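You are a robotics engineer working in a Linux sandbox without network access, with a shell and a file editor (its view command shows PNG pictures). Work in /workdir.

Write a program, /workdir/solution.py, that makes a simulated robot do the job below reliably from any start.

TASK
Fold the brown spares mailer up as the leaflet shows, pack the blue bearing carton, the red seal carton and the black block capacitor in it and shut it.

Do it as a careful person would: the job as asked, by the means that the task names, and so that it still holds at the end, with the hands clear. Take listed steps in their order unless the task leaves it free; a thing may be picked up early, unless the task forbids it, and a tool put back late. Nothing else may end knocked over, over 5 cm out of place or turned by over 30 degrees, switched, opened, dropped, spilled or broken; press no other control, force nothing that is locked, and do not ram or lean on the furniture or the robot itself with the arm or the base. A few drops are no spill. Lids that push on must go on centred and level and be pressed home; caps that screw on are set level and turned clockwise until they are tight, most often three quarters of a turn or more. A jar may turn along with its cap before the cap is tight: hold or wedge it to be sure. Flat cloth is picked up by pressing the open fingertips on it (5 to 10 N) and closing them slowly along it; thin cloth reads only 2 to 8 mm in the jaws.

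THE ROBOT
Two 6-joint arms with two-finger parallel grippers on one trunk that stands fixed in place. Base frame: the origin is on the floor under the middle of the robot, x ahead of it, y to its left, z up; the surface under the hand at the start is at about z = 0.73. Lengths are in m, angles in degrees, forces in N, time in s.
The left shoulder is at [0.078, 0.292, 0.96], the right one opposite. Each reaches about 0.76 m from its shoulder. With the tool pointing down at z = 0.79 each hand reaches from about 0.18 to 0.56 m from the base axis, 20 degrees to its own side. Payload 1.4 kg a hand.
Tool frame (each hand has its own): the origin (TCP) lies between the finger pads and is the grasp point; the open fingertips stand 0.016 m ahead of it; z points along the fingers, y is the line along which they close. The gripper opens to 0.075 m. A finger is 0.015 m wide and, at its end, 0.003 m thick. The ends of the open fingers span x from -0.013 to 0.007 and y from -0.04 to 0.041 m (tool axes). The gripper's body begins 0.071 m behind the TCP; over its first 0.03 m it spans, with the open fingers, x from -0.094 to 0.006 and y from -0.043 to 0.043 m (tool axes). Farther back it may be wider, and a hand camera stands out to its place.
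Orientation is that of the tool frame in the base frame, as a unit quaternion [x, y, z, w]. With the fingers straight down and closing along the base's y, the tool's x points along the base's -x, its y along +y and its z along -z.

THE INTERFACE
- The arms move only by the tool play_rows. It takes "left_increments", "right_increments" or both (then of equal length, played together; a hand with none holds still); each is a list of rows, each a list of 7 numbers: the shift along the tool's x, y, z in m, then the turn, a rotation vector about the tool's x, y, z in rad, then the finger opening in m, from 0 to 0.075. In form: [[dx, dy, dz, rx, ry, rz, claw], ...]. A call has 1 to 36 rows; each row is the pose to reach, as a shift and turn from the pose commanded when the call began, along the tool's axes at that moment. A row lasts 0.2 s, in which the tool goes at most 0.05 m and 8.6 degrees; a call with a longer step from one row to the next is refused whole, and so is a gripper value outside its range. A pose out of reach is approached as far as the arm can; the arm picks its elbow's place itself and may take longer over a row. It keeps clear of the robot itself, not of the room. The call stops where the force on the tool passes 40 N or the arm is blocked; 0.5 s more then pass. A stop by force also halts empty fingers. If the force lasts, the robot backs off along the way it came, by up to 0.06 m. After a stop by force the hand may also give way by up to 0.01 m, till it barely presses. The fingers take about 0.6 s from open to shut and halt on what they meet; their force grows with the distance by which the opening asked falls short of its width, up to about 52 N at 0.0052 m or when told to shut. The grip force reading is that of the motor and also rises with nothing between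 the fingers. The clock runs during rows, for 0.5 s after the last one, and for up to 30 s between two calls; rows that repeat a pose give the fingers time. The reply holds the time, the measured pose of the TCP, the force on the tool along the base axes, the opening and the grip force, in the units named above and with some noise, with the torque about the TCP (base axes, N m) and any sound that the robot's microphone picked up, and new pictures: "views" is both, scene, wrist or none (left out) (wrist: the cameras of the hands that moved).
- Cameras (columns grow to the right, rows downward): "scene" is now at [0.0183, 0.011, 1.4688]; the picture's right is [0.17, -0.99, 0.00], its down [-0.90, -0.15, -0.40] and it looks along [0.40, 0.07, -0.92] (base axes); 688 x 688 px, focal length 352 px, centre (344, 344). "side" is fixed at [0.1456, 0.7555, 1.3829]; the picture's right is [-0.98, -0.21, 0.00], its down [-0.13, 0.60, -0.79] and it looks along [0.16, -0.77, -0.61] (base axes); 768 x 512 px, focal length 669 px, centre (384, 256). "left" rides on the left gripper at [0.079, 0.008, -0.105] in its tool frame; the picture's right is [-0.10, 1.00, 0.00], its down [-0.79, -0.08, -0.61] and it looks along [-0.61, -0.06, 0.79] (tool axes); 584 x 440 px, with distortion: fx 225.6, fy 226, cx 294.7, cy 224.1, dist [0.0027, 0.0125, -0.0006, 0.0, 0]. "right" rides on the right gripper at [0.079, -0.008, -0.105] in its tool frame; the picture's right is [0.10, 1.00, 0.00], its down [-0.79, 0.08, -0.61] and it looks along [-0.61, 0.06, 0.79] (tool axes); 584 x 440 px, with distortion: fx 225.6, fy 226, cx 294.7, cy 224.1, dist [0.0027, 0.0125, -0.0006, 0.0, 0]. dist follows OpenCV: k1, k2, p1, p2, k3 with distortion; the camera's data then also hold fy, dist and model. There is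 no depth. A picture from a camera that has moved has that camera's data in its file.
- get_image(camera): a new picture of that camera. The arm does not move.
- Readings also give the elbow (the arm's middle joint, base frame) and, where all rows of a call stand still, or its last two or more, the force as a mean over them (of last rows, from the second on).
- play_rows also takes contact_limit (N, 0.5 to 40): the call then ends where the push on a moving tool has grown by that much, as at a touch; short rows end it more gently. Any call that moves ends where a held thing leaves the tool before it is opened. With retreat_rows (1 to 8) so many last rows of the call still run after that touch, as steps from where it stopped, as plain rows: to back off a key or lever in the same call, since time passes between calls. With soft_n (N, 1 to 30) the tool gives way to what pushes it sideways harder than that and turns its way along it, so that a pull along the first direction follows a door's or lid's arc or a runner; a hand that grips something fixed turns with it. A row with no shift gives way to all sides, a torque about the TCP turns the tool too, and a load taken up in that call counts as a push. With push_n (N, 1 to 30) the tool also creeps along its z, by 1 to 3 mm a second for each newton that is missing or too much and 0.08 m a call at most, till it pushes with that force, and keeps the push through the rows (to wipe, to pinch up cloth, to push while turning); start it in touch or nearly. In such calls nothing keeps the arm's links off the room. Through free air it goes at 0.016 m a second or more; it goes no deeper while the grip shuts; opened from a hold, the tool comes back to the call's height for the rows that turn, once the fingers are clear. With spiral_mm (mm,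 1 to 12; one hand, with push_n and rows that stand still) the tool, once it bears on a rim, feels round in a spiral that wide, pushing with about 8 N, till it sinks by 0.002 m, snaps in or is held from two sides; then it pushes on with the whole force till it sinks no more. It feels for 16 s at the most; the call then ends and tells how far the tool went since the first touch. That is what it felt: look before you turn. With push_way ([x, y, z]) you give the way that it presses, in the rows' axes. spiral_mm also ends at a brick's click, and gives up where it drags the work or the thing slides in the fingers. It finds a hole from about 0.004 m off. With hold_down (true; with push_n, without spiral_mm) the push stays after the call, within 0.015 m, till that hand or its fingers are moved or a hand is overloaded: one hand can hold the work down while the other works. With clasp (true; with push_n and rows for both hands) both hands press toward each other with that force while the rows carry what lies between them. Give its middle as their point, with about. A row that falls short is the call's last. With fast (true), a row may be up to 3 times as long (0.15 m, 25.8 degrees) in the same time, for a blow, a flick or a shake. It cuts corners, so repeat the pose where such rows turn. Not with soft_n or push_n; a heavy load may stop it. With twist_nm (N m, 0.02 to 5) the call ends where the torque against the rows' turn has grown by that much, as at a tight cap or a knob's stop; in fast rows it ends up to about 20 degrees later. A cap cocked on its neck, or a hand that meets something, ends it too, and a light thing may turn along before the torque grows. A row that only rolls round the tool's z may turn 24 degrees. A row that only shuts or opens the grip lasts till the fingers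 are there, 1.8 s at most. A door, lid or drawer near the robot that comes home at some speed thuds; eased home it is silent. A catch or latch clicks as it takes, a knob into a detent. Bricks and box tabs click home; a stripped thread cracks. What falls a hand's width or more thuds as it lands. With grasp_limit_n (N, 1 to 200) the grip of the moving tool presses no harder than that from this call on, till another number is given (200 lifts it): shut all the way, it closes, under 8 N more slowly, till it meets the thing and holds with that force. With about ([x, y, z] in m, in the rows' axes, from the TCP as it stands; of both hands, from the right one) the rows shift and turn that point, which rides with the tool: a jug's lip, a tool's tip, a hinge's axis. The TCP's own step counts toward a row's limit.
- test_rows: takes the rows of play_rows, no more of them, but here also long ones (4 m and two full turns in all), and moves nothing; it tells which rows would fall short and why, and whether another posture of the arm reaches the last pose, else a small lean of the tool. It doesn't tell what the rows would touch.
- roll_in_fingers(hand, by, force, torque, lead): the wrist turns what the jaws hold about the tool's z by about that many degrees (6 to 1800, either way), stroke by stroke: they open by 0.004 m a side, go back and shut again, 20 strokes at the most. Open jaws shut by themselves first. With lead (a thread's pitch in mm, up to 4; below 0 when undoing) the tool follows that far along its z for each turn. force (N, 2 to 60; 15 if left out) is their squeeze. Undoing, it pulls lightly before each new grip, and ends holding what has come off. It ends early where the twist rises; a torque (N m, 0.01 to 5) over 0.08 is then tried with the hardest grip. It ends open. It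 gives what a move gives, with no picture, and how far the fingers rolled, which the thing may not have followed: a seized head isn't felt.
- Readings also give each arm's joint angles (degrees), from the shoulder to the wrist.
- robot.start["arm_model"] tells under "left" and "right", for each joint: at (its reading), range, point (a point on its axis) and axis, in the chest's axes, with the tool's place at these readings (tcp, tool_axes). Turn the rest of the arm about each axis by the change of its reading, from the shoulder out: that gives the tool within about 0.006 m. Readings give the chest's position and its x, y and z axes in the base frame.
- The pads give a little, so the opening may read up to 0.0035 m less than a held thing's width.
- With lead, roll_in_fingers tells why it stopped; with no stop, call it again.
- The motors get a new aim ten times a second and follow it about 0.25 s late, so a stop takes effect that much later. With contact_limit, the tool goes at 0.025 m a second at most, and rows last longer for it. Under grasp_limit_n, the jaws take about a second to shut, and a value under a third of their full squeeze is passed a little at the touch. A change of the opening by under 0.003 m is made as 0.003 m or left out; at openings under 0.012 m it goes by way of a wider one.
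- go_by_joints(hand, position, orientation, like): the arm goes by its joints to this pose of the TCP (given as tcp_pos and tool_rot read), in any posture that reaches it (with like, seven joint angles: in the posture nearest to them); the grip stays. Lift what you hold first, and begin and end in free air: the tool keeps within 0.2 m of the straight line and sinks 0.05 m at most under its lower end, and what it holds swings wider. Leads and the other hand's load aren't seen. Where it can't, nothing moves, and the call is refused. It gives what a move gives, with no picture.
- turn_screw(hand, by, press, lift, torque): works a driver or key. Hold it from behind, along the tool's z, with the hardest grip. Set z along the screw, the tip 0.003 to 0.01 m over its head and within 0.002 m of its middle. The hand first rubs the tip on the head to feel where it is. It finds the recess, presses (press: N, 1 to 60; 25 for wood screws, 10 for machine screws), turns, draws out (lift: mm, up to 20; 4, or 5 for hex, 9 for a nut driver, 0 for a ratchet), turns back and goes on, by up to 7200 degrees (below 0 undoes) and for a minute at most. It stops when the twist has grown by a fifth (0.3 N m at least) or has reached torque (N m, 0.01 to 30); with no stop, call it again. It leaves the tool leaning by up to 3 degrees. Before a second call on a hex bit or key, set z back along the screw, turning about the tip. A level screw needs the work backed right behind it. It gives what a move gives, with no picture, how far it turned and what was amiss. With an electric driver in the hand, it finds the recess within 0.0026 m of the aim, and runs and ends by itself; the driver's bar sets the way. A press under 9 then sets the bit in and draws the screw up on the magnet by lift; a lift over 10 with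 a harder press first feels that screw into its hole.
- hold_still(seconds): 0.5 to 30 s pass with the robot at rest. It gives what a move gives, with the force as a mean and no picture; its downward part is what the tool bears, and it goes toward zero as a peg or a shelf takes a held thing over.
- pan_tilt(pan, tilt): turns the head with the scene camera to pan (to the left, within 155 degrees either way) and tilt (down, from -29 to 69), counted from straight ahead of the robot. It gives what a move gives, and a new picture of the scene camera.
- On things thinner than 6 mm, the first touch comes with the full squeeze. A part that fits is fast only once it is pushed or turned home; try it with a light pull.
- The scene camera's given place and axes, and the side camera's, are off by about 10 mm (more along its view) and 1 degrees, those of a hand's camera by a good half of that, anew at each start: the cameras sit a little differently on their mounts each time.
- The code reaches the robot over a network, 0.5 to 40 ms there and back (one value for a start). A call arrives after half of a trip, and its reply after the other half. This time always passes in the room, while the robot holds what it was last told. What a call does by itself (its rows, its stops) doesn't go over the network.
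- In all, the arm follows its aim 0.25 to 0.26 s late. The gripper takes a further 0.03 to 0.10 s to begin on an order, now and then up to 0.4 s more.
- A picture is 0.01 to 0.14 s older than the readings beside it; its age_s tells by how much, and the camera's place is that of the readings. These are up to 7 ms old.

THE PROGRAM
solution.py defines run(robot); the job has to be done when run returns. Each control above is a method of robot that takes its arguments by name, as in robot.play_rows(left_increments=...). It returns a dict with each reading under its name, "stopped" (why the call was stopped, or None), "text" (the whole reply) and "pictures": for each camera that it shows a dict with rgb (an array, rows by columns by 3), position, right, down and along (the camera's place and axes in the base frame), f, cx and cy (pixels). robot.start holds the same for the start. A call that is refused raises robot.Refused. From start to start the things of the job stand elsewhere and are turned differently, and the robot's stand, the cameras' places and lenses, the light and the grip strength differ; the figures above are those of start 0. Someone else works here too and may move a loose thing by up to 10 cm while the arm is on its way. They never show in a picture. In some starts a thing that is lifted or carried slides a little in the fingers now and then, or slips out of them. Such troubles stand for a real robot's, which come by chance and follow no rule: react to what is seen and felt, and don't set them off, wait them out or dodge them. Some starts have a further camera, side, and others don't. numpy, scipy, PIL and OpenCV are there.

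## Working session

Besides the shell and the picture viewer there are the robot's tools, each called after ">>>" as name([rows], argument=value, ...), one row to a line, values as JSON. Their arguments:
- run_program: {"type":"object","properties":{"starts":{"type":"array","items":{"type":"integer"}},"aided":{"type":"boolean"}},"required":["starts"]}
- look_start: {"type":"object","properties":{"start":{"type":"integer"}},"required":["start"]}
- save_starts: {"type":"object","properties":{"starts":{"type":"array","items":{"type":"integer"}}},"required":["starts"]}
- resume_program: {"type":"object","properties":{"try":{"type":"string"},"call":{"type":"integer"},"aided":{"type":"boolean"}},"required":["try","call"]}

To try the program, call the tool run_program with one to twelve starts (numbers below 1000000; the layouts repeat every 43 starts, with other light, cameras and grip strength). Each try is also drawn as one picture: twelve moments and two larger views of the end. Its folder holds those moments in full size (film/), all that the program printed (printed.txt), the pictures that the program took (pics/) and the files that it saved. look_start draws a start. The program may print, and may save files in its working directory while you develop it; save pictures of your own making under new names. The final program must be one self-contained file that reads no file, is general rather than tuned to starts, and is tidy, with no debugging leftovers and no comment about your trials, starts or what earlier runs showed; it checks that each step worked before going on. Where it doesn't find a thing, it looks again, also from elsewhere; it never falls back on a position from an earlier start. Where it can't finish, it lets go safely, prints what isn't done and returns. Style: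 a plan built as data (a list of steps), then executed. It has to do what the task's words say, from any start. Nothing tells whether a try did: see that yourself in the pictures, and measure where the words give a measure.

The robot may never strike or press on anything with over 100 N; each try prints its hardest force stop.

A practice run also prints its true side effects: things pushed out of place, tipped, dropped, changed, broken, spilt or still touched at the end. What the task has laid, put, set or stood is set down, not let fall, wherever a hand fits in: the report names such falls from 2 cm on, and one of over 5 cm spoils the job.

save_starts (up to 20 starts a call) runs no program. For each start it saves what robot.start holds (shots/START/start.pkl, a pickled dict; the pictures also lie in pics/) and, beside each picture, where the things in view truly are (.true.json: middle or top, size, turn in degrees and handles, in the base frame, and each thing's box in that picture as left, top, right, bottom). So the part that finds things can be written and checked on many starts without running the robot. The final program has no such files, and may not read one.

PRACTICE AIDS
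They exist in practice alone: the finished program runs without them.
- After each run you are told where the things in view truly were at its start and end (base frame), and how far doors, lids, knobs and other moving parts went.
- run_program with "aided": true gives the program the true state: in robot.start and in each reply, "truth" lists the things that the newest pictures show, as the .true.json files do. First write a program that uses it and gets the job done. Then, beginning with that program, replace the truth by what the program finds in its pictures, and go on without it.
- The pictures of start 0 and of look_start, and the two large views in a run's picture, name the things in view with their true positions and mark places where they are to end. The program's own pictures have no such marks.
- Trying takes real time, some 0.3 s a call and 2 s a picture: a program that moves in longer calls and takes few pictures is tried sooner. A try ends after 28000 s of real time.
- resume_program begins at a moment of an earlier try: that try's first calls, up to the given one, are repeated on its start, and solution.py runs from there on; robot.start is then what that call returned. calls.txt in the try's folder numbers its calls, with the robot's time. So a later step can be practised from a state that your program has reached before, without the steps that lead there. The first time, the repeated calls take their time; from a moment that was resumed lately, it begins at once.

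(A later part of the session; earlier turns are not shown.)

```bash
cd /workdir; ls; ls runs | tail -5; wc -l dev/*.py tools/*.py; cat dev/lib0.py
```

```text
dev
pics
runs
shots
solution.py
start0
tools
019_start29
020_start29
021_start29
022_start29
023_start29
   17 dev/e1.py
   31 dev/e10.py
   22 dev/e2.py
   29 dev/e3.py
   41 dev/e4.py
   14 dev/e5.py
   42 dev/e6.py
   37 dev/e7.py
   36 dev/e8.py
   41 dev/e9.py
   39 dev/kin.py
   83 dev/lib0.py
  112 tools/geo.py
   13 tools/sheet.py
   16 tools/tr.py
  573 total
import numpy as np, os, sys, time, pickle
from scipy.spatial.transform import Rotation as Rot
np.set_printoptions(precision=4,suppress=True,linewidth=200)
def rx(a): return Rot.from_euler('x',a,degrees=True).as_matrix()
def ry(a): return Rot.from_euler('y',a,degrees=True).as_matrix()
def rz(a): return Rot.from_euler('z',a,degrees=True).as_matrix()
def pose(R=np.eye(3),p=(0,0,0)):
    T=np.eye(4);T[:3,:3]=R;T[:3,3]=p;return T
inv=np.linalg.inv
DOWN=np.diag([-1.,1,-1])
TIP=np.array([0,0,0.016])
def tip_pose(R,p): return pose(R,np.array(p)-R@TIP)
class Bot:
    def __init__(s,robot):
        s.robot=robot; s.r=robot.start; s.log=[]; s.n=0
        s.cmd={h:s.meas(h) for h in('left','right')}
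        s.claw={h:min(0.075,s.r[h+'_opening']) for h in s.cmd}
        s.truth={}
        s.note()
    def note(s):
        if 'truth' in s.r: s.truth={t['name'].replace('brown spares mailer','m'):t for t in s.r['truth']}
    def meas(s,h): return pose(Rot.from_quat(s.r[h+'_tool_rot']).as_matrix(),s.r[h+'_tcp_pos'])
    def tip(s,h): return (s.meas(h)@[*TIP,1])[:3]
    def call(s,name,**kw):
        s.r=getattr(s.robot,name)(**kw); s.n+=1; s.note()
        [print('  >>',k,v) for k,v in s.r.items() if not any(q in k for q in('left_','right_','chest','head','joints allow','truth','text','pictures','stopped','taken','stops so')) and k!='t']
        s.log.append((name,{k:v for k,v in kw.items()},{k:v for k,v in s.r.items() if k not in('pictures',)},{h:T.copy() for h,T in s.cmd.items()}))
        return s.r
    def move(s,left=None,right=None,v=0.15,w=35,hold=0,**kw):
        paths={h:p for h,p in(('left',left),('right',right)) if p is not None}
        paths={h:([p] if not isinstance(p,list) else p) for h,p in paths.items()}
        paths={h:[(q if isinstance(q,tuple) else (q,None)) for q in p] for h,p in paths.items()}
        N=max(len(p) for p in paths.values()); seq={h:[] for h in paths}
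        cur={h:(s.cmd[h],s.claw[h]) for h in paths}
        for i in range(N):
            n=1;seg={}
            for h,p in paths.items():
                T,c=p[min(i,len(p)-1)]; A,c0=cur[h]
                if T is None:T=A
                if c is None:c=c0
                d=T[:3,3]-A[:3,3]; rv=Rot.from_matrix(A[:3,:3].T@T[:3,:3]).as_rotvec()
                n=max(n,int(np.ceil(np.linalg.norm(d)/(v*.2)-1e-6)),int(np.ceil(np.degrees(np.linalg.norm(rv))/(w*.2)-1e-6)))
                seg[h]=(A,d,rv,c0,c); cur[h]=(T,c)
            for h,(A,d,rv,c0,c) in seg.items():
                for k in range(1,n+1): seq[h].append((pose(A[:3,:3]@Rot.from_rotvec(rv*k/n).as_matrix(),A[:3,3]+d*k/n),c0+(c-c0)*k/n))
        for h in seq: seq[h]+= [seq[h][-1]]*hold
        L=len(next(iter(seq.values()))); views=kw.pop('views',None)
        for a in range(0,L,36):
            args=dict(kw)
            for h in seq:
                I=inv(s.cmd[h]); rows=[]
                for T,c in seq[h][a:a+36]:
                    D=I@T; rows.append([*map(float,D[:3,3]),*map(float,Rot.from_matrix(D[:3,:3]).as_rotvec()),float(np.clip(c,0,.075))])
                args[h+'_increments']=rows; s.cmd[h],s.claw[h]=seq[h][a:a+36][-1]
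            if views and a+36>=L: args['views']=views
            s.call('play_rows',**args)
            far=[(k,v) for k,v in s.r.items() if 'out of reach' in k]
            if s.r['stopped'] or far:
                print('STOP',s.r['stopped'],far)
                for h in seq: s.cmd[h]=s.meas(h)
                break
        return s.r
    def show(s,h,tag=''):
        M=s.meas(h);C=s.cmd[h]
        print(f"{s.n} t{s.r['t']} {tag} {h[0]} tip",(s.tip(h)*1000).round(1),'err',((M[:3,3]-C[:3,3])*1000).round(1),np.degrees(Rot.from_matrix(M[:3,:3]@C[:3,:3].T).as_rotvec()).round(1),'F',s.r[h+'_force'],'op',s.r[h+'_opening'])
    def angles(s):
        print('   ',{n[2:]:t['now'] for n,t in s.truth.items() if 'now' in t and abs(t['now'])>.4}, (s.truth['m']['centre'],s.truth['m']['yaw'],s.truth['m']['tilt']) if 'm' in s.truth else '')
    def box(s):
        m=s.truth['m']; return pose(rz(m['yaw']),[*m['centre'][:2],0.73])
    def save(s): pickle.dump((s.log,s.cmd,s.claw),open('log.pkl','wb'))
def unit(v): v=np.array(v,float); return v/np.linalg.norm(v)
def frame(z,x):
    z=unit(z); x=np.array(x,float); x=unit(x-z*(x@z)); return np.column_stack([x,np.cross(z,x),z])
def sind(a): return np.sin(np.radians(a))
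def cosd(a): return np.cos(np.radians(a))
def tp(B,p,z,x): return B@tip_pose(frame(z,x),np.array(p)/1e3)
def resumed(robot,run,n):
    b=Bot(robot); log=pickle.load(open(f'/workdir/runs/{run}/log.pkl','rb'))[0][:n]; b.cmd=log[-1][3]; b.log=log; b.n=n
    for name,kw,r,c in log:
        for h in b.claw:
            if h+'_increments' in kw: b.claw[h]=kw[h+'_increments'][-1][6]
        if 'truth' in r: b.truth={t['name'].replace('brown spares mailer','m'):t for t in r['truth']}
    return b
```

```bash
cd /workdir; cat dev/kin.py; cat dev/e9.py; cat dev/e10.py
```

```text
SIGN={'left':1,'right':-1}
LO=np.array([-148,-88,2,-88,2,-118.]);HI=np.array([173,118,175,88,178,118.])
def ik(h,T):
    s=SIGN[h]; x,z=T[:3,0],T[:3,2]
    W=T[:3,3]-0.1663*z-0.0442*x
    d=W-np.array([0.06,0.3*s,0.96]); a=np.arctan2(d[1],d[0])
    e=np.array([np.cos(a),np.sin(a),0]); n=np.array([-np.sin(a),np.cos(a),0])
    u=np.array([z@e,z[2]]); u/=np.linalg.norm(u)+1e-12
    r,k=np.hypot(d[0],d[1])-0.02-0.0739*u[0],d[2]-0.0739*u[1]
    L=np.hypot(r,k); A,B=0.264,0.2523
    c=(L*L-A*A-B*B)/(2*A*B); el=np.arccos(np.clip(c,-1,1))
    q2=np.arctan2(r,k)-np.arctan2(B*np.sin(el),A+B*np.cos(el))
    q3=np.degrees(el)+13.76
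    q4=(np.degrees(np.arctan2(u[0],u[1]))%360)-np.degrees(q2)-q3
    q5=90+s*np.degrees(np.arcsin(np.clip(z@n,-1,1)))
    a5=np.cross(n,z); a5/=np.linalg.norm(a5)+1e-12
    q6=np.degrees(np.arctan2(np.cross(a5,x)@z,a5@x))
    return np.array([-s*np.degrees(a),np.degrees(q2),q3,q4,q5,-s*q6]),L
def fk(h,q):
    s=SIGN[h]; a=-s*q[0]; up=np.array([0,0,1.])
    e=np.array([cosd(a),sind(a),0]); n=np.cross(up,e)
    way=lambda t: sind(t)*e+cosd(t)*up
    O=np.array([0.06,0.3*s,0.96]); S=O+0.02*e; E=S+0.264*way(q[1]); J=E+0.2523*way(q[1]+q[2]-13.76)
    u=way(q[1]+q[2]+q[3]); W=J+0.0739*u; a5=np.cross(n,u)
    z=cosd(s*(q[4]-90))*u+sind(s*(q[4]-90))*n
    x=cosd(-s*q[5])*a5+sind(-s*q[5])*np.cross(z,a5)
    T=pose(np.column_stack([x,np.cross(z,x),z]),W+0.1663*z+0.0442*x)
    return T,np.array([O,S,E,J,W,W]),np.array([-s*up,n,n,n,-s*a5,-s*z])
def jac(h,q,p):
    T,P,A=fk(h,q); return np.cross(A,p-P).T,A.T
KJ=np.array([330,360,450,16,14,11.])
def press(h,T,F):
    q=ik(h,T)[0]; Jv=jac(h,q,(T@[*TIP,1])[:3])[0]
    return fk(h,q+np.degrees(Jv.T@F/KJ))[0]
def load(h,T,F,off):
    q=ik(h,T)[0]; Jv=jac(h,q,(T@[*(np.array(off)/1e3),1])[:3])[0]
    return fk(h,q+np.degrees(Jv.T@np.array(F,float)/KJ))[0]
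def fp(B,p,z,x,off):
    R=frame(z,x); return B@pose(R,np.array(p)/1e3-R@np.array(off)/1e3)
def Rb(lean,tilt,side): return rx(tilt)@ry(side*lean)@frame((0,0,-1),(side,0,0))
def at(B,p,R,off): return B@pose(R,np.array(p)/1e3-R@np.array(off)/1e3)
def run(robot):
    b=Bot(robot); B=b.box()
    def fw(): return b.truth.get('m front wall',{}).get('now')
    def mf(h): return np.round(B[:3,:3].T@b.r.get(h+'_mean force',b.r[h+'_force']),1)
    def pt(h,s): return ((inv(B)@b.meas(h)@[.0065,s*b.r[h+'_opening']/2,.016,1])[:3]*1e3).round(1)
    def st(*a): print(*a,'wall',fw(),'O',pt('left',-1),'I',pt('left',1),'F',mf('left'),'op',b.r['left_opening'],b.r['left_finger_force'])
    b.move(left=(tip_pose(DOWN,[.3,.25,.9]),0.075),right=(tip_pose(DOWN,[.3,-.25,.9]),0.025),views='scene')
    X=-76; mid=(6.5,0,16); Rl=lambda t:Rb(22,t,-1)
    def U(a,t,r=48,d=0): return at(B,(78,-51.6-r*cosd(a)-(1.5+d)*sind(a),1.5+r*sind(a)-(1.5+d)*cosd(a)),Rb(28,t,1),(0,12.5,16))
    Ur=lambda y,z:at(B,(78,y,z),Rb(28,30,1),(6.5,12.5,16))
    b.move(left=[at(B,(X,-81,40),Rl(2.3),mid),at(B,(X,-81,8),Rl(2.3),mid)],right=[Ur(-135,60),Ur(-130,15)])
    b.move(left=[at(B,(X,-80,0),Rl(2.3),mid),load('left',at(B,(X,-80,-1),Rl(2.3),mid),(0,0,-18),mid)],right=[Ur(-130,8),Ur(-130,0)],v=.02,hold=3,views='both'); st('down'); print('R',pt('right',1),mf('right')); zr=pt('right',1)[2]; b.move(right=Ur(-130,zr+2))
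    M=b.meas('left'); I0=pt('left',1)
    b.move(left=load('left',M,(0,0,-20),(6.5,18,16)),v=.03,hold=2); st('shift')
    b.move(left=(None,0.0),hold=6,grasp_limit_n=9); st('squeeze')
    RM=B[:3,:3].T@M[:3,:3]
    def I(t,op): off=(6.5,op/2,16); return load('left',at(B,pt('left',1)*[1,1,0]+[0,0,I0[2]],rx(-t)@RM,off),(0,0,-18),off)
    for t in (1,5,9.5):
        b.move(left=I(t,b.r['left_opening']*1e3),w=15,hold=3,views='both' if t>8 else 'scene'); st(t)
    if fw()<5: b.save(); return
    B=b.box()
    b.move(right=[Ur(-124,zr+2.5),Ur(-109,zr+2.5)],v=.03,hold=2,views='both'); print('under',pt('right',1),mf('right'),fw())
    Fa=lambda T,a,N=2,F=3:press('right',T,B[:3,:3]@[0,N*cosd(a)+F*sind(a),F*cosd(a)-N*sind(a)])
    b.move(right=Fa(U(18,30,57),18,3,2),v=.03,hold=2,views='both'); print('lift',pt('right',1),mf('right'),fw())
    if fw()<13: b.save(); return
    b.move(left=(I(4,75),.075),grasp_limit_n=200,hold=2,views='scene'); st('open')
    for a,r in ((30,55),(45,48),(60,45)):
        b.move(right=[Fa(U(a-8,30,r+3),a-8),Fa(U(a,30,r),a)],v=.04,hold=3,views='both'); o=[a,fw(),mf('right')]
        b.move(right=U(max(a-28,12),30,r+5),v=.04,hold=3,views='scene'); print(*o,'|',fw(),mf('right'))
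    b.move(right=Fa(U(65,25,45),65),v=.04,hold=1,views='scene'); st('held')
    def P(a,F=8): return load('left',at(B,(X,-51.6,3),Rl(90-a),mid),(0,0,-F),mid)
    b.move(left=(P(80,10),0.03),v=.03,hold=1); b.move(right=[(U(65,25,50),.06),U(65,25,90),Ur(-120,150)],views='scene'); st('R away')
    b.move(left=(None,0.0),hold=3,views='both'); st('pinch')
    for a in (90,105,120,135):
        b.move(left=[(P(a),0.0)],hold=3,views='both'); st(a)
        b.move(left=P(a-25),hold=3,views='scene'); st(' back'); b.move(left=(pose(p=(0,0,.012))@b.cmd['left'],.04),hold=3,views='scene'); print('  rest',fw())
        b.move(left=(None,0.),hold=3)
    b.move(left=(None,.05),hold=3); b.call('hold_still',seconds=10); b.call('get_image',camera='scene'); print('later',fw()); b.angles()
    b.save()
def Rb(lean,tilt,side): return rx(tilt)@ry(side*lean)@frame((0,0,-1),(side,0,0))
def at(B,p,R,off): return B@pose(R,np.array(p)/1e3-R@np.array(off)/1e3)
def run(robot):
    b=resumed(robot,'022_start29',10); B=b.box()
    def fw(): return b.truth.get('m front wall',{}).get('now')
    def mf(h): return np.round(B[:3,:3].T@b.r.get(h+'_mean force',b.r[h+'_force']),1)
    def pt(h,s): return ((inv(B)@b.meas(h)@[.0065,s*b.r[h+'_opening']/2,.016,1])[:3]*1e3).round(1)
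    def st(*a): print(*a,'wall',fw(),'O',pt('left',-1),'I',pt('left',1),'F',mf('left'),'op',b.r['left_opening'],b.r['left_finger_force'])
    X=-76; mid=(6.5,0,16); Rl=lambda t:Rb(22,t,-1)
    def U(a,t,r=48,d=0): return at(B,(78,-51.6-r*cosd(a)-(1.5+d)*sind(a),1.5+r*sind(a)-(1.5+d)*cosd(a)),Rb(28,t,1),(0,12.5,16))
    Ur=lambda y,z:at(B,(78,y,z),Rb(28,30,1),(6.5,12.5,16))
    Fa=lambda T,a,N=2,F=3:press('right',T,B[:3,:3]@[0,N*cosd(a)+F*sind(a),F*cosd(a)-N*sind(a)])
    b.move(right=Fa(U(10,30,58,-3),10,3,1),v=.03,hold=2,views='scene'); print('bear',pt('right',1),mf('right'),fw())
    off=(6.5,37.5,16); I=lambda p:load('left',at(B,p,Rl(-8),off),(0,0,-26),off)
    b.move(left=(I(pt('left',1)+[0,0,-1]),.075),grasp_limit_n=200,hold=2,views='scene'); st('open')
    b.move(right=Fa(U(18,30,57,-3),18,3,2),v=.03,hold=2,views='both'); print('lift',pt('right',1),mf('right'),fw())
    if fw()<13: b.save(); return
    for a,r in ((30,55),(45,48),(60,45)):
        b.move(right=[Fa(U(a-8,30,r+3),a-8),Fa(U(a,30,r),a)],v=.04,hold=3,views='both'); o=[a,fw(),mf('right'),b.truth['m']['tilt']]
        b.move(right=U(max(a-28,12),30,r+5),v=.04,hold=3,views='scene'); print(*o,'|',fw(),mf('right'))
    if fw()<13: b.save(); return
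    b.move(right=Fa(U(65,25,45),65),v=.04,hold=1,views='scene'); st('held')
    def P(a,F=8): return load('left',at(B,(X,-51.6,3),Rl(90-a),mid),(0,0,-F),mid)
    b.move(left=(P(80,10),0.03),v=.03,hold=1); b.move(right=[(U(65,25,50),.06),U(65,25,90),Ur(-120,150)],views='scene'); st('R away')
    b.move(left=(None,0.0),hold=3,views='both'); st('pinch')
    for a in (90,105,120,135):
        b.move(left=[(P(a),0.0)],hold=3,views='both'); st(a)
        b.move(left=P(a-25),hold=3,views='scene'); st(' back'); b.move(left=(pose(p=(0,0,.012))@b.cmd['left'],.04),hold=3,views='scene'); print('  rest',fw())
        b.move(left=(None,0.),hold=3)
    b.move(left=(None,.05),hold=3); b.call('hold_still',seconds=10); b.call('get_image',camera='scene'); print('later',fw()); b.angles()
    b.save()
```

```bash
cd /workdir; cat tools/geo.py; cat tools/tr.py; cat tools/sheet.py
```

```text
"""offline clearance model: convex pieces of the arms, the beam and the mailer"""
import numpy as np, mujoco, cv2
from scipy.spatial import ConvexHull
exec(open('/workdir/dev/lib0.py').read()); exec(open('/workdir/dev/kin.py').read())
def boxv(x,y,z): return np.array([(a,b,c) for a in x for b in y for c in z],float)
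def cyl(ax,c,r,lo,hi,n=14):
    t=np.linspace(0,2*np.pi,n,endpoint=False); P=[]
    for h in(lo,hi):
        for a in t:
            p=[c[0]+r*np.cos(a),c[1]+r*np.sin(a)]; p.insert(ax,h); P.append(p)
    return np.array(P)
def slab(rows): return np.array([(x,y,z) for z,x0,x1,t in rows for x in(x0,x1) for y in(0,t)],float)
FING=[slab([(16,-7,6.5,3),(0,-17,7,5),(-10,-27,7,7)]),slab([(-10,-27,7,7),(-30,-46,7,15),(-42,-60,7,20)]),slab([(-42,-60,7,20),(-52,-77,7,24)]),slab([(-52,-77,7,24),(-58,-96,7,25),(-71,-96,7,25)])]
HAND={'plate':boxv((-97,10),(-50,50),(-90,-71)),'body':cyl(2,(-44,0),31,-200,-90),'bump':boxv((-96,-70),(-16,16),(-121,-90)),'stalk':boxv((-15,80),(-10,10),(-134,-122)),'cam':boxv((66,103),(-22,22),(-140,-102))}
# link4 frame: origin W, z=u, y=n, x=a5(-x is where the motor sticks out)
L4={'m5':np.vstack([cyl(0,(0,0),32,-92,-36),boxv((-92,-36),(-32,32),(-50,-49))]),'m4':np.vstack([cyl(1,(0,-74),36,-38,38),boxv((-40,30),(-38,38),(-45,-44))])}
ARM={'fore':cyl(2,(0,0),42,-20,230)}
def frames(h,T,op):
    q=ik(h,T)[0]; _,P,A=fk(h,q); n=A[1]; u=unit(P[4]-P[3]); f=unit(P[3]-P[2]); g=unit(P[2]-P[1])
    out={}
    for k,v in HAND.items(): out[k]=(v,T)
    for s in(1,-1):
        for i,v in enumerate(FING): out[f'f{"pm"[s<0]}{i}']=(v*[1,s,1],T@pose(p=(0,s*op/2,0)))
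    F=pose(np.column_stack([np.cross(n,u),n,u]),P[4])
    for k,v in L4.items(): out[k]=(v,F)
    out['fore']=(ARM['fore'],pose(np.column_stack([np.cross(n,f),n,f]),P[2]))
    out['upper']=(cyl(2,(0,0),45,0,290),pose(np.column_stack([np.cross(n,g),n,g]),P[1]))
    return out
BEAM=(boxv((-80,155),(-430,430),(795,880)),np.eye(4))
def plate(pts): return np.array([(x,y,z) for x,y in pts for z in(-1.5,1.5)],float)
def hinge(p,ax,a): 
    R=Rot.from_rotvec(np.radians(a)*np.array(ax,float)).as_matrix(); p=np.array(p)/1e3; return pose(R,p-R@p)
def mailer(B,A={}):
    g=lambda k:A.get(k,0); O=B@pose(p=(0,0,.0015)); out={}
    rect=lambda x0,x1,y0,y1:plate([(x0,y0),(x1,y0),(x1,y1),(x0,y1)])
    out['base']=(rect(-93.3,93.3,-51.6,51.6),O)
    for w,sy in(('f',-1),('b',1)):
        W=O@hinge((0,sy*51.6,0),(sy,0,0),g(w)); out[w]=(rect(-90,90,sy*51.6,sy*114.5),W)
        for k,sx in(('l',-1),('r',1)):
            out['e'+w+k]=(plate([(sx*x,sy*y) for x,y in((90,54),(137,55),(137,97),(112,110),(90,111))]),W@hinge((sx*90,0,0),(0,-sx,0),g('e'+w+k)))
    L=W@hinge((0,114.5,0),(1,0,0),g('lid')); out['lid']=(rect(-82.2,82.2,114.5,214),L)
    out['tuck']=(plate([(sx*x,y) for sx in(1,-1) for x,y in((77.5,214),(77.5,248),(71,263.5),(55.5,270))]),L@hinge((0,214,0),(1,0,0),g('tuck')))
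    for k,sx in(('l',-1),('r',1)):
        out['w'+k]=(plate([(sx*x,y) for x,y in((82.2,116),(103,123),(122,138),(136,159),(136,187),(82.2,207))]),L@hinge((sx*82.2,0,0),(0,-sx,0),g('w'+k)))
        S=O@hinge((sx*93.3,0,0),(0,-sx,0),g('o'+k)); out['o'+k]=(rect(sx*93.3,sx*156.3,-51.6,51.6),S)
        S=S@hinge((sx*156.3,0,0),(0,-sx,0),g('t'+k)); out['t'+k]=(rect(sx*156.3,sx*163.1,-49,49),S)
        S=S@hinge((sx*163.1,0,0),(0,-sx,0),g('i'+k)); out['i'+k]=(plate([(sx*163.1,-48),(sx*224,-45.5),(sx*224,45.5),(sx*163.1,48)]),S)
    return out
_M={}
def scene(parts):
    key=tuple(parts)
    if key not in _M:
        a=''.join(f'<mesh name="m{i}" vertex="{" ".join(map(str,(v/1e3).ravel()))}"/>' for i,(v,_) in enumerate(parts.values()))
        b=''.join(f'<body mocap="true"><geom type="mesh" mesh="m{i}"/></body>' for i in range(len(parts)))
        m=mujoco.MjModel.from_xml_string(f'<mujoco><asset>{a}</asset><worldbody>{b}</worldbody></mujoco>'); _M[key]=(m,mujoco.MjData(m))
    m,d=_M[key]
    for i,(_,T) in enumerate(parts.values()): d.mocap_pos[i]=T[:3,3]; d.mocap_quat[i]=np.roll(Rot.from_matrix(T[:3,:3]).as_quat(),1)
    mujoco.mj_kinematics(m,d); return m,d
def world(L=None,R=None,B=None,A={}):
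    parts={'beam':BEAM}
    for h,x in(('left',L),('right',R)):
        if x is not None: parts.update({h[0].upper()+'.'+k:v for k,v in frames(h,*x).items()})
    if B is not None: parts.update({'M.'+k:v for k,v in mailer(B,A).items()})
    return parts
def gaps(parts,lim=.03):
    m,d=scene(parts); N=list(parts); out={}
    C=d.geom_xpos; rb=m.geom_rbound
    for i,a in enumerate(N):
        if a[:2] not in('L.','R.'): continue
        v,T=parts[a]; zmin=((v/1e3)@T[2,:3]+T[2,3]).min()-.73
        if zmin<lim and not a.endswith('0'): out[(a,'table')]=zmin
        for j,b in enumerate(N):
            if b[:2]==a[:2] or (b[:2]=='L.') or (b=='beam' and a.endswith('upper')): continue
            if np.linalg.norm(C[i]-C[j])>rb[i]+rb[j]+lim: continue
            x=mujoco.mj_geomDistance(m,d,i,j,lim,None)
            if x<lim: out[(a,b)]=x
    return out
def report(parts,lim=.012):
    g=gaps(parts,lim); best={}
    for (a,b),x in g.items():
        k=(a[0],b if b[0] not in 'LR' else b[0])
        if k not in best or x<best[k][0]: best[k]=(x,a,b)
    return ' '.join(f'{a}|{b}:{x*1e3:.0f}' for x,a,b in sorted(best.values()))
def proj(pic,P):
    d=P-np.array(pic['position']); z=d@np.array(pic['along'])
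    return np.stack([d@np.array(pic['right'])/z*pic['f']+pic['cx'],d@np.array(pic['down'])/z*pic['f']+pic['cy']],-1)
def overlay(pic,parts,S=2,gam=.6):
    im=cv2.resize(((pic['rgb']/255.)**gam*255).astype('uint8'),None,fx=S,fy=S,interpolation=cv2.INTER_CUBIC)
    for k,(v,T) in parts.items():
        P=(v/1e3)@T[:3,:3].T+T[:3,3]
        if ((P-pic['position'])@np.array(pic['along'])).min()<.01: continue
        uv=(proj(pic,P)+.0)*S; cv2.polylines(im,[cv2.convexHull(uv.astype('i4'))],True,(255,0,0) if k[0]!='M' else (0,255,255),1)
    return im
def draw(parts,eye,at,size=(600,500),f=1400):
    a=unit(np.array(at)-eye); r=unit(np.cross(a,[0,0,1.]) if abs(a[2])<.999 else [0,-1,0]); dn=np.cross(a,r)
    pic=dict(position=np.array(eye,float),along=a,right=r,down=dn,f=f,cx=size[0]/2,cy=size[1]/2)
    im=np.full((size[1],size[0],3),235,'uint8'); zb=np.zeros(size[::-1]); X,Y=np.meshgrid(np.arange(size[0]),np.arange(size[1]))
    ray=np.stack([(X-pic['cx'])/f,(Y-pic['cy'])/f],-1)@np.array([r,dn])+a
    for k,(v,T) in parts.items():
        P=(v/1e3)@T[:3,:3].T+T[:3,3]
        if ((P-eye)@a).min()<.02: continue
        H=ConvexHull(P); uv=proj(pic,P); col=np.array({'M':(215,165,100),'L':(110,150,230),'R':(110,200,120)}.get(k[0],(120,120,120)))
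        for s,e in zip(H.simplices,H.equations):
            dd=e[:3]@eye+e[3]
            if dd<=0: continue
            mk=np.zeros(size[::-1],'uint8'); cv2.fillConvexPoly(mk,np.round(uv[s]).astype('i4'),1); yy,xx=np.nonzero(mk)
            iz=-(ray[yy,xx]@e[:3])/dd; iz=np.minimum(iz,1/((P[s]-eye)@a).min()); ok=iz>zb[yy,xx]; zb[yy[ok],xx[ok]]=iz[ok]
            im[yy[ok],xx[ok]]=col*(.55+.45*abs(e[:3]@unit([.3,.5,.8])))
    return im
def save(ims,cols,fn='/tmp/v/a.png'):
    ims=list(ims); ims+=[ims[0]*0]*(-len(ims)%cols)
    cv2.imwrite(fn,np.vstack([np.hstack(ims[k:k+cols]) for k in range(0,len(ims),cols)])[...,::-1])
import json,glob,sys
def truth(s):
    T={}
    for f in glob.glob(f'/workdir/shots/{s}/pics/*.true.json'):
        for t in json.load(open(f))['things']:
            T.setdefault(t['name'],t)
    return T
if __name__=='__main__':
    for s in range(43):
        T=truth(s)
        m=T['brown spares mailer']
        print(s,m['centre'],m['size'],m['yaw'],T.get('brown spares mailer inside',{}).get('size'),'|',' | '.join(f"{n[:5]} {T[n]['centre']} {T[n]['size']} {T[n]['yaw']}" for n in T if 'mailer' not in n))
    for n,t in truth(0).items(): print(t)
    names=set()
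    for s in range(43): names|=set(truth(s))
    print(names)
import sys,glob
from PIL import Image,ImageDraw
# usage: sheet.py out cols scale files...
out,cols,sc=sys.argv[1],int(sys.argv[2]),float(sys.argv[3]); fs=sys.argv[4:]
ims=[]
for f in fs:
    im=Image.open(f).convert('RGB')
    if 'left' in f.split('/')[-1] or 'right' in f.split('/')[-1]: im=im.rotate(180)
    im=im.resize((int(im.width*sc),int(im.height*sc)),Image.LANCZOS); ImageDraw.Draw(im).text((3,3),f.split('/')[-1],fill=(255,255,0)); ims.append(im)
w=max(i.width for i in ims);h=max(i.height for i in ims)
W=Image.new('RGB',(w*cols,h*((len(ims)+cols-1)//cols)))
for i,im in enumerate(ims): W.paste(im,((i%cols)*w,(i//cols)*h))
W.save(out)
```

View /workdir/start0/pics/000_scene.png

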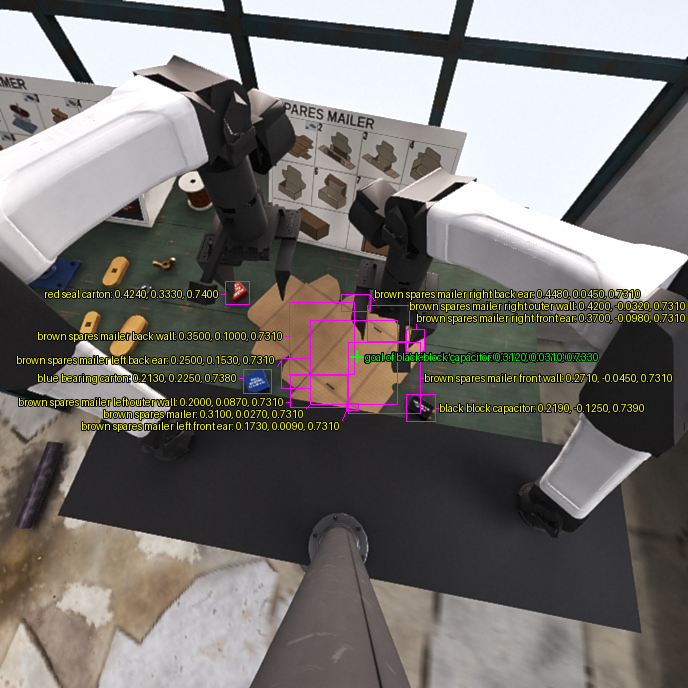

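View /workdir/start0/pics/000_side.png

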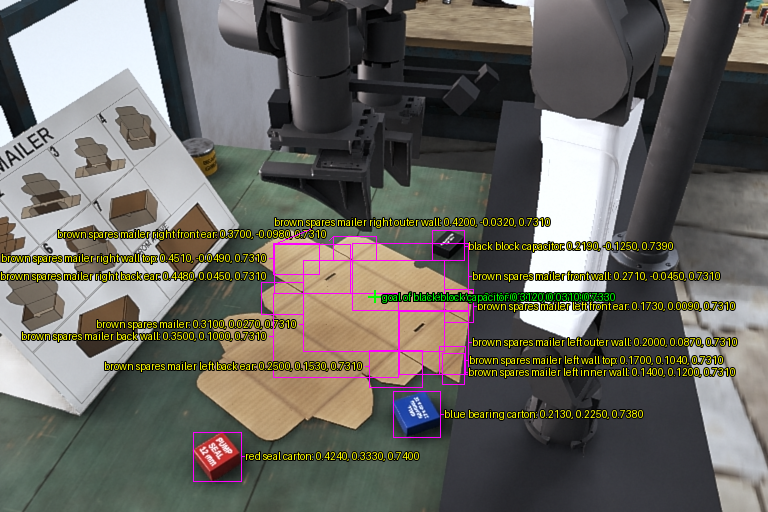

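```bash
cd /workdir; ls runs/023_start29 runs/023_start29/film runs/023_start29/pics; cat runs/023_start29/printed.txt; python tools/tr.py | head -50 | cut -c1-200
```

```text
runs/023_start29:
calls.txt
film
film.png
log.pkl
pics
printed.txt
solution.py

runs/023_start29/film:
00_0s.png
01_6s.png
02_6s.png
03_11s.png
04_18s.png
05_24s.png
06_24s.png
07_26s.png
08_27s.png
09_28s.png
10_28s.png
11_28s.png

runs/023_start29/pics:
014_right.json
014_right.png
014_scene.json
014_scene.png
015_scene.json
015_scene.png
016_scene.json
016_scene.png
017_right.json
017_right.png
017_scene.json
017_scene.png
bear [  83.3 -109.     9.9] [-1.6 -1.4 -3. ] 8.7
open wall 7.6 O [ -82.6 -124.7    8.2] I [-82.9 -51.4  -2.9] F [-1.1 -0.9 25.3] op 0.0742 0.1
lift [ 82.6 -95.3  24.6] [-0.1  0.3 -0.6] 0.2
0 [0.31, 0.027, 0.731] [0.186, 0.103, 0.003] -28.0 [0.142, 0.076] | blue  [0.213, 0.225, 0.738] [0.044, 0.044, 0.017] -56.0 | red s [0.424, 0.333, 0.74] [0.038, 0.038, 0.02] 143.0 | black [0.219, -0.1
1 [0.464, -0.034, 0.731] [0.186, 0.103, 0.003] -136.0 [0.142, 0.076] | blue  [0.558, 0.194, 0.738] [0.044, 0.044, 0.017] -126.0 | red s [0.648, 0.232, 0.74] [0.038, 0.038, 0.02] -124.0 | black [0.427,
2 [0.403, 0.047, 0.731] [0.186, 0.103, 0.003] 176.0 [0.142, 0.076] | blue  [0.493, 0.26, 0.738] [0.044, 0.044, 0.017] -147.0 | red s [0.365, 0.289, 0.74] [0.038, 0.038, 0.02] -107.0 | black [0.39, -0.
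3 [0.405, -0.095, 0.731] [0.186, 0.103, 0.003] -55.0 [0.142, 0.076] | blue  [0.616, 0.19, 0.738] [0.044, 0.044, 0.017] 74.0 | red s [0.418, 0.234, 0.74] [0.038, 0.038, 0.02] 129.0 | black [0.382, -0.3
4 [0.472, 0.034, 0.731] [0.186, 0.103, 0.003] 43.0 [0.142, 0.076] | blue  [0.61, 0.291, 0.738] [0.044, 0.044, 0.017] 53.0 | red s [0.694, 0.228, 0.74] [0.038, 0.038, 0.02] 86.0 | black [0.423, -0.204,
5 [0.219, 0.015, 0.731] [0.186, 0.103, 0.003] -90.0 [0.142, 0.076] | blue  [0.466, 0.137, 0.738] [0.044, 0.044, 0.017] -54.0 | red s [0.365, 0.256, 0.74] [0.038, 0.038, 0.02] 113.0 | black [0.304, -0.
6 [0.312, -0.058, 0.731] [0.186, 0.103, 0.003] -74.0 [0.142, 0.076] | blue  [0.412, 0.263, 0.738] [0.044, 0.044, 0.017] -47.0 | red s [0.45, 0.169, 0.74] [0.038, 0.038, 0.02] 80.0 | black [0.291, -0.3
7 [0.416, -0.195, 0.731] [0.186, 0.103, 0.003] -22.0 [0.142, 0.076] | blue  [0.317, 0.167, 0.738] [0.044, 0.044, 0.017] 87.0 | red s [0.533, 0.127, 0.74] [0.038, 0.038, 0.02] 5.0 | black [0.619, -0.38
8 [0.437, 0.112, 0.731] [0.186, 0.103, 0.003] -111.0 [0.142, 0.076] | blue  [0.62, 0.433, 0.738] [0.044, 0.044, 0.017] -3.0 | red s [0.711, 0.324, 0.74] [0.038, 0.038, 0.02] -41.0 | black [0.485, -0.1
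9 [0.336, 0.01, 0.731] [0.186, 0.103, 0.003] -105.0 [0.142, 0.076] | blue  [0.563, 0.294, 0.738] [0.044, 0.044, 0.017] -39.0 | red s [0.323, 0.327, 0.74] [0.038, 0.038, 0.02] -53.0 | black [0.539, -0.
10 [0.328, 0.025, 0.731] [0.186, 0.103, 0.003] -60.0 [0.142, 0.076] | blue  [0.374, 0.317, 0.738] [0.044, 0.044, 0.017] -32.0 | red s [0.292, 0.291, 0.74] [0.038, 0.038, 0.02] 143.0 | black [0.493, -0
11 [0.405, 0.043, 0.731] [0.186, 0.103, 0.003] -130.0 [0.142, 0.076] | blue  [0.307, 0.355, 0.738] [0.044, 0.044, 0.017] 57.0 | red s [0.491, 0.312, 0.74] [0.038, 0.038, 0.02] -55.0 | black [0.549, -0
12 [0.318, -0.105, 0.731] [0.186, 0.103, 0.003] -105.0 [0.142, 0.076] | blue  [0.243, 0.119, 0.738] [0.044, 0.044, 0.017] 60.0 | red s [0.56, 0.214, 0.74] [0.038, 0.038, 0.02] -97.0 | black [0.472, -0
13 [0.37, 0.033, 0.731] [0.186, 0.103, 0.003] -99.0 [0.142, 0.076] | blue  [0.542, 0.305, 0.738] [0.044, 0.044, 0.017] -162.0 | red s [0.301, 0.429, 0.74] [0.038, 0.038, 0.02] 136.0 | black [0.464, -0
14 [0.374, 0.055, 0.731] [0.186, 0.103, 0.003] -68.0 [0.142, 0.076] | blue  [0.268, 0.365, 0.738] [0.044, 0.044, 0.017] -29.0 | red s [0.443, 0.317, 0.74] [0.038, 0.038, 0.02] -168.0 | black [0.356, -
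15 [0.435, -0.141, 0.731] [0.186, 0.103, 0.003] -131.0 [0.142, 0.076] | blue  [0.668, 0.012, 0.738] [0.044, 0.044, 0.017] 7.0 | red s [0.475, 0.2, 0.74] [0.038, 0.038, 0.02] -75.0 | black [0.521, -0.4
16 [0.317, -0.139, 0.731] [0.186, 0.103, 0.003] -74.0 [0.142, 0.076] | blue  [0.428, 0.222, 0.738] [0.044, 0.044, 0.017] 84.0 | red s [0.425, 0.124, 0.74] [0.038, 0.038, 0.02] 28.0 | black [0.57, -0.3
17 [0.414, -0.034, 0.731] [0.186, 0.103, 0.003] -107.0 [0.142, 0.076] | blue  [0.564, 0.141, 0.738] [0.044, 0.044, 0.017] 61.0 | red s [0.486, 0.284, 0.74] [0.038, 0.038, 0.02] 44.0 | black [0.46, -0.
18 [0.427, 0.117, 0.731] [0.186, 0.103, 0.003] -97.0 [0.142, 0.076] | blue  [0.721, 0.392, 0.738] [0.044, 0.044, 0.017] -114.0 | red s [0.4, 0.484, 0.74] [0.038, 0.038, 0.02] 81.0 | black [0.441, -0.2
19 [0.453, 0.036, 0.731] [0.186, 0.103, 0.003] -65.0 [0.142, 0.076] | blue  [0.46, 0.246, 0.738] [0.044, 0.044, 0.017] -89.0 | red s [0.496, 0.316, 0.74] [0.038, 0.038, 0.02] -172.0 | black [0.449, -0
20 [0.278, 0.091, 0.731] [0.186, 0.103, 0.003] -99.0 [0.142, 0.076] | blue  [0.234, 0.34, 0.738] [0.044, 0.044, 0.017] 145.0 | red s [0.424, 0.275, 0.74] [0.038, 0.038, 0.02] 75.0 | black [0.4, -0.139
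21 [0.249, -0.035, 0.731] [0.186, 0.103, 0.003] -95.0 [0.142, 0.076] | blue  [0.517, 0.211, 0.738] [0.044, 0.044, 0.017] 1.0 | red s [0.387, 0.171, 0.74] [0.038, 0.038, 0.02] 29.0 | black [0.236, -0.4
22 [0.32, 0.029, 0.731] [0.186, 0.103, 0.003] -118.0 [0.142, 0.076] | blue  [0.294, 0.39, 0.738] [0.044, 0.044, 0.017] 175.0 | red s [0.549, 0.314, 0.74] [0.038, 0.038, 0.02] 79.0 | black [0.476, -0.2
23 [0.347, -0.127, 0.731] [0.186, 0.103, 0.003] -111.0 [0.142, 0.076] | blue  [0.569, 0.077, 0.738] [0.044, 0.044, 0.017] 22.0 | red s [0.49, 0.145, 0.74] [0.038, 0.038, 0.02] 141.0 | black [0.364, -0
24 [0.416, -0.067, 0.731] [0.186, 0.103, 0.003] -22.0 [0.142, 0.076] | blue  [0.587, 0.373, 0.738] [0.044, 0.044, 0.017] -113.0 | red s [0.583, 0.209, 0.74] [0.038, 0.038, 0.02] 33.0 | black [0.307, -
25 [0.428, -0.097, 0.731] [0.186, 0.103, 0.003] -114.0 [0.142, 0.076] | blue  [0.459, 0.213, 0.738] [0.044, 0.044, 0.017] 10.0 | red s [0.29, 0.055, 0.74] [0.038, 0.038, 0.02] 105.0 | black [0.601, -0
26 [0.455, -0.121, 0.731] [0.186, 0.103, 0.003] -39.0 [0.142, 0.076] | blue  [0.542, 0.338, 0.738] [0.044, 0.044, 0.017] -98.0 | red s [0.622, 0.225, 0.74] [0.038, 0.038, 0.02] -148.0 | black [0.378, 
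27 [0.466, 0.011, 0.731] [0.186, 0.103, 0.003] -135.0 [0.142, 0.076] | blue  [0.289, 0.19, 0.738] [0.044, 0.044, 0.017] 66.0 | red s [0.437, 0.299, 0.74] [0.038, 0.038, 0.02] -156.0 | black [0.399, -0
28 [0.41, 0.118, 0.731] [0.186, 0.103, 0.003] -97.0 [0.142, 0.076] | blue  [0.576, 0.326, 0.738] [0.044, 0.044, 0.017] -89.0 | red s [0.343, 0.375, 0.74] [0.038, 0.038, 0.02] -26.0 | black [0.433, -0.
29 [0.42, -0.002, 0.731] [0.186, 0.103, 0.003] -89.0 [0.142, 0.076] | blue  [0.528, 0.243, 0.738] [0.044, 0.044, 0.017] 72.0 | red s [0.53, 0.33, 0.74] [0.038, 0.038, 0.02] -118.0 | black [0.648, -0.2
30 [0.448, 0.095, 0.731] [0.186, 0.103, 0.003] -42.0 [0.142, 0.076] | blue  [0.588, 0.451, 0.738] [0.044, 0.044, 0.017] -142.0 | red s [0.319, 0.472, 0.74] [0.038, 0.038, 0.02] 104.0 | black [0.578, -
31 [0.39, 0.012, 0.731] [0.186, 0.103, 0.003] 73.0 [0.142, 0.076] | blue  [0.295, 0.384, 0.738] [0.044, 0.044, 0.017] 135.0 | red s [0.305, 0.294, 0.74] [0.038, 0.038, 0.02] -173.0 | black [0.391, -0.
32 [0.42, -0.128, 0.731] [0.186, 0.103, 0.003] -105.0 [0.142, 0.076] | blue  [0.496, 0.119, 0.738] [0.044, 0.044, 0.017] -148.0 | red s [0.462, 0.213, 0.74] [0.038, 0.038, 0.02] 20.0 | black [0.563, -
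33 [0.29, -0.101, 0.731] [0.186, 0.103, 0.003] -85.0 [0.142, 0.076] | blue  [0.423, 0.133, 0.738] [0.044, 0.044, 0.017] -51.0 | red s [0.294, 0.2, 0.74] [0.038, 0.038, 0.02] 115.0 | black [0.275, -0.4
34 [0.299, -0.023, 0.731] [0.186, 0.103, 0.003] -113.0 [0.142, 0.076] | blue  [0.519, 0.165, 0.738] [0.044, 0.044, 0.017] -145.0 | red s [0.329, 0.259, 0.74] [0.038, 0.038, 0.02] 81.0 | black [0.273, 
35 [0.461, 0.079, 0.731] [0.186, 0.103, 0.003] -72.0 [0.142, 0.076] | blue  [0.688, 0.344, 0.738] [0.044, 0.044, 0.017] 25.0 | red s [0.497, 0.319, 0.74] [0.038, 0.038, 0.02] 109.0 | black [0.634, -0.
36 [0.461, -0.106, 0.731] [0.186, 0.103, 0.003] -93.0 [0.142, 0.076] | blue  [0.65, 0.131, 0.738] [0.044, 0.044, 0.017] 47.0 | red s [0.477, 0.258, 0.74] [0.038, 0.038, 0.02] 161.0 | black [0.566, -0.
37 [0.553, -0.106, 0.731] [0.186, 0.103, 0.003] 117.0 [0.142, 0.076] | blue  [0.434, 0.212, 0.738] [0.044, 0.044, 0.017] -121.0 | red s [0.41, 0.309, 0.74] [0.038, 0.038, 0.02] 72.0 | black [0.353, -0
38 [0.453, -0.14, 0.731] [0.186, 0.103, 0.003] -147.0 [0.142, 0.076] | blue  [0.521, 0.116, 0.738] [0.044, 0.044, 0.017] -116.0 | red s [0.369, 0.212, 0.74] [0.038, 0.038, 0.02] -140.0 | black [0.386,
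39 [0.472, -0.137, 0.731] [0.186, 0.103, 0.003] -92.0 [0.142, 0.076] | blue  [0.622, 0.194, 0.738] [0.044, 0.044, 0.017] 92.0 | red s [0.685, 0.038, 0.74] [0.038, 0.038, 0.02] 64.0 | black [0.337, -0.
40 [0.414, -0.054, 0.731] [0.186, 0.103, 0.003] -126.0 [0.142, 0.076] | blue  [0.482, 0.225, 0.738] [0.044, 0.044, 0.017] 73.0 | red s [0.465, 0.304, 0.74] [0.038, 0.038, 0.02] -37.0 | black [0.513, -
41 [0.421, 0.096, 0.731] [0.186, 0.103, 0.003] -121.0 [0.142, 0.076] | blue  [0.578, 0.328, 0.738] [0.044, 0.044, 0.017] 56.0 | red s [0.392, 0.373, 0.74] [0.038, 0.038, 0.02] -19.0 | black [0.493, -0
42 [0.444, -0.011, 0.731] [0.186, 0.103, 0.003] -133.0 [0.142, 0.076] | blue  [0.447, 0.301, 0.738] [0.044, 0.044, 0.017] -174.0 | red s [0.557, 0.287, 0.74] [0.038, 0.038, 0.02] -11.0 | black [0.503,
{'name': 'brown spares mailer', 'centre': [0.31, 0.027, 0.731], 'size': [0.186, 0.103, 0.003], 'yaw': -28.0, 'tilt': 0, 'foot_top_z': [0.73, 0.733], 'box': [303, 260, 444, 351]}
{'name': 'blue bearing carton', 'centre': [0.213, 0.225, 0.738], 'size': [0.044, 0.044, 0.017], 'yaw': -56.0, 'tilt': 0, 'foot_top_z': [0.73, 0.747], 'box': [393, 391, 440, 437]}
{'name': 'brown spares mailer inside', 'top': [0.312, 0.031, 0.733], 'size': [0.142, 0.076], 'yaw': -28.0}
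{'name': 'red seal carton', 'centre': [0.424, 0.333, 0.74], 'size': [0.038, 0.038, 0.02], 'yaw': 143.0, 'tilt': 0, 'foot_top_z': [0.73, 0.75], 'box': [193, 432, 241, 481]}
{'name': 'black block capacitor', 'centre': [0.219, -0.125, 0.739], 'size': [0.048, 0.032, 0.019], 'yaw': -113.0, 'tilt': 0, 'foot_top_z': [0.73, 0.749], 'box': [432, 230, 464, 260]}
{'name': 'brown spares mailer front wall', 'centre': [0.271, -0.045, 0.731], 'moves': 'turns', 'axis': [-0.88, 0.48, 0.0], 'pivot': [0.286, -0.018, 0.731], 'now': 0.0, 'shut_open': [90.0, 0.0], 'box':
{'name': 'brown spares mailer left front ear', 'centre': [0.173, 0.009, 0.731], 'handles': [[0.16, 0.021, 0.731]], 'moves': 'turns', 'axis': [0.48, 0.88, 0.0], 'pivot': [0.191, -0.003, 0.731], 'now': 
```

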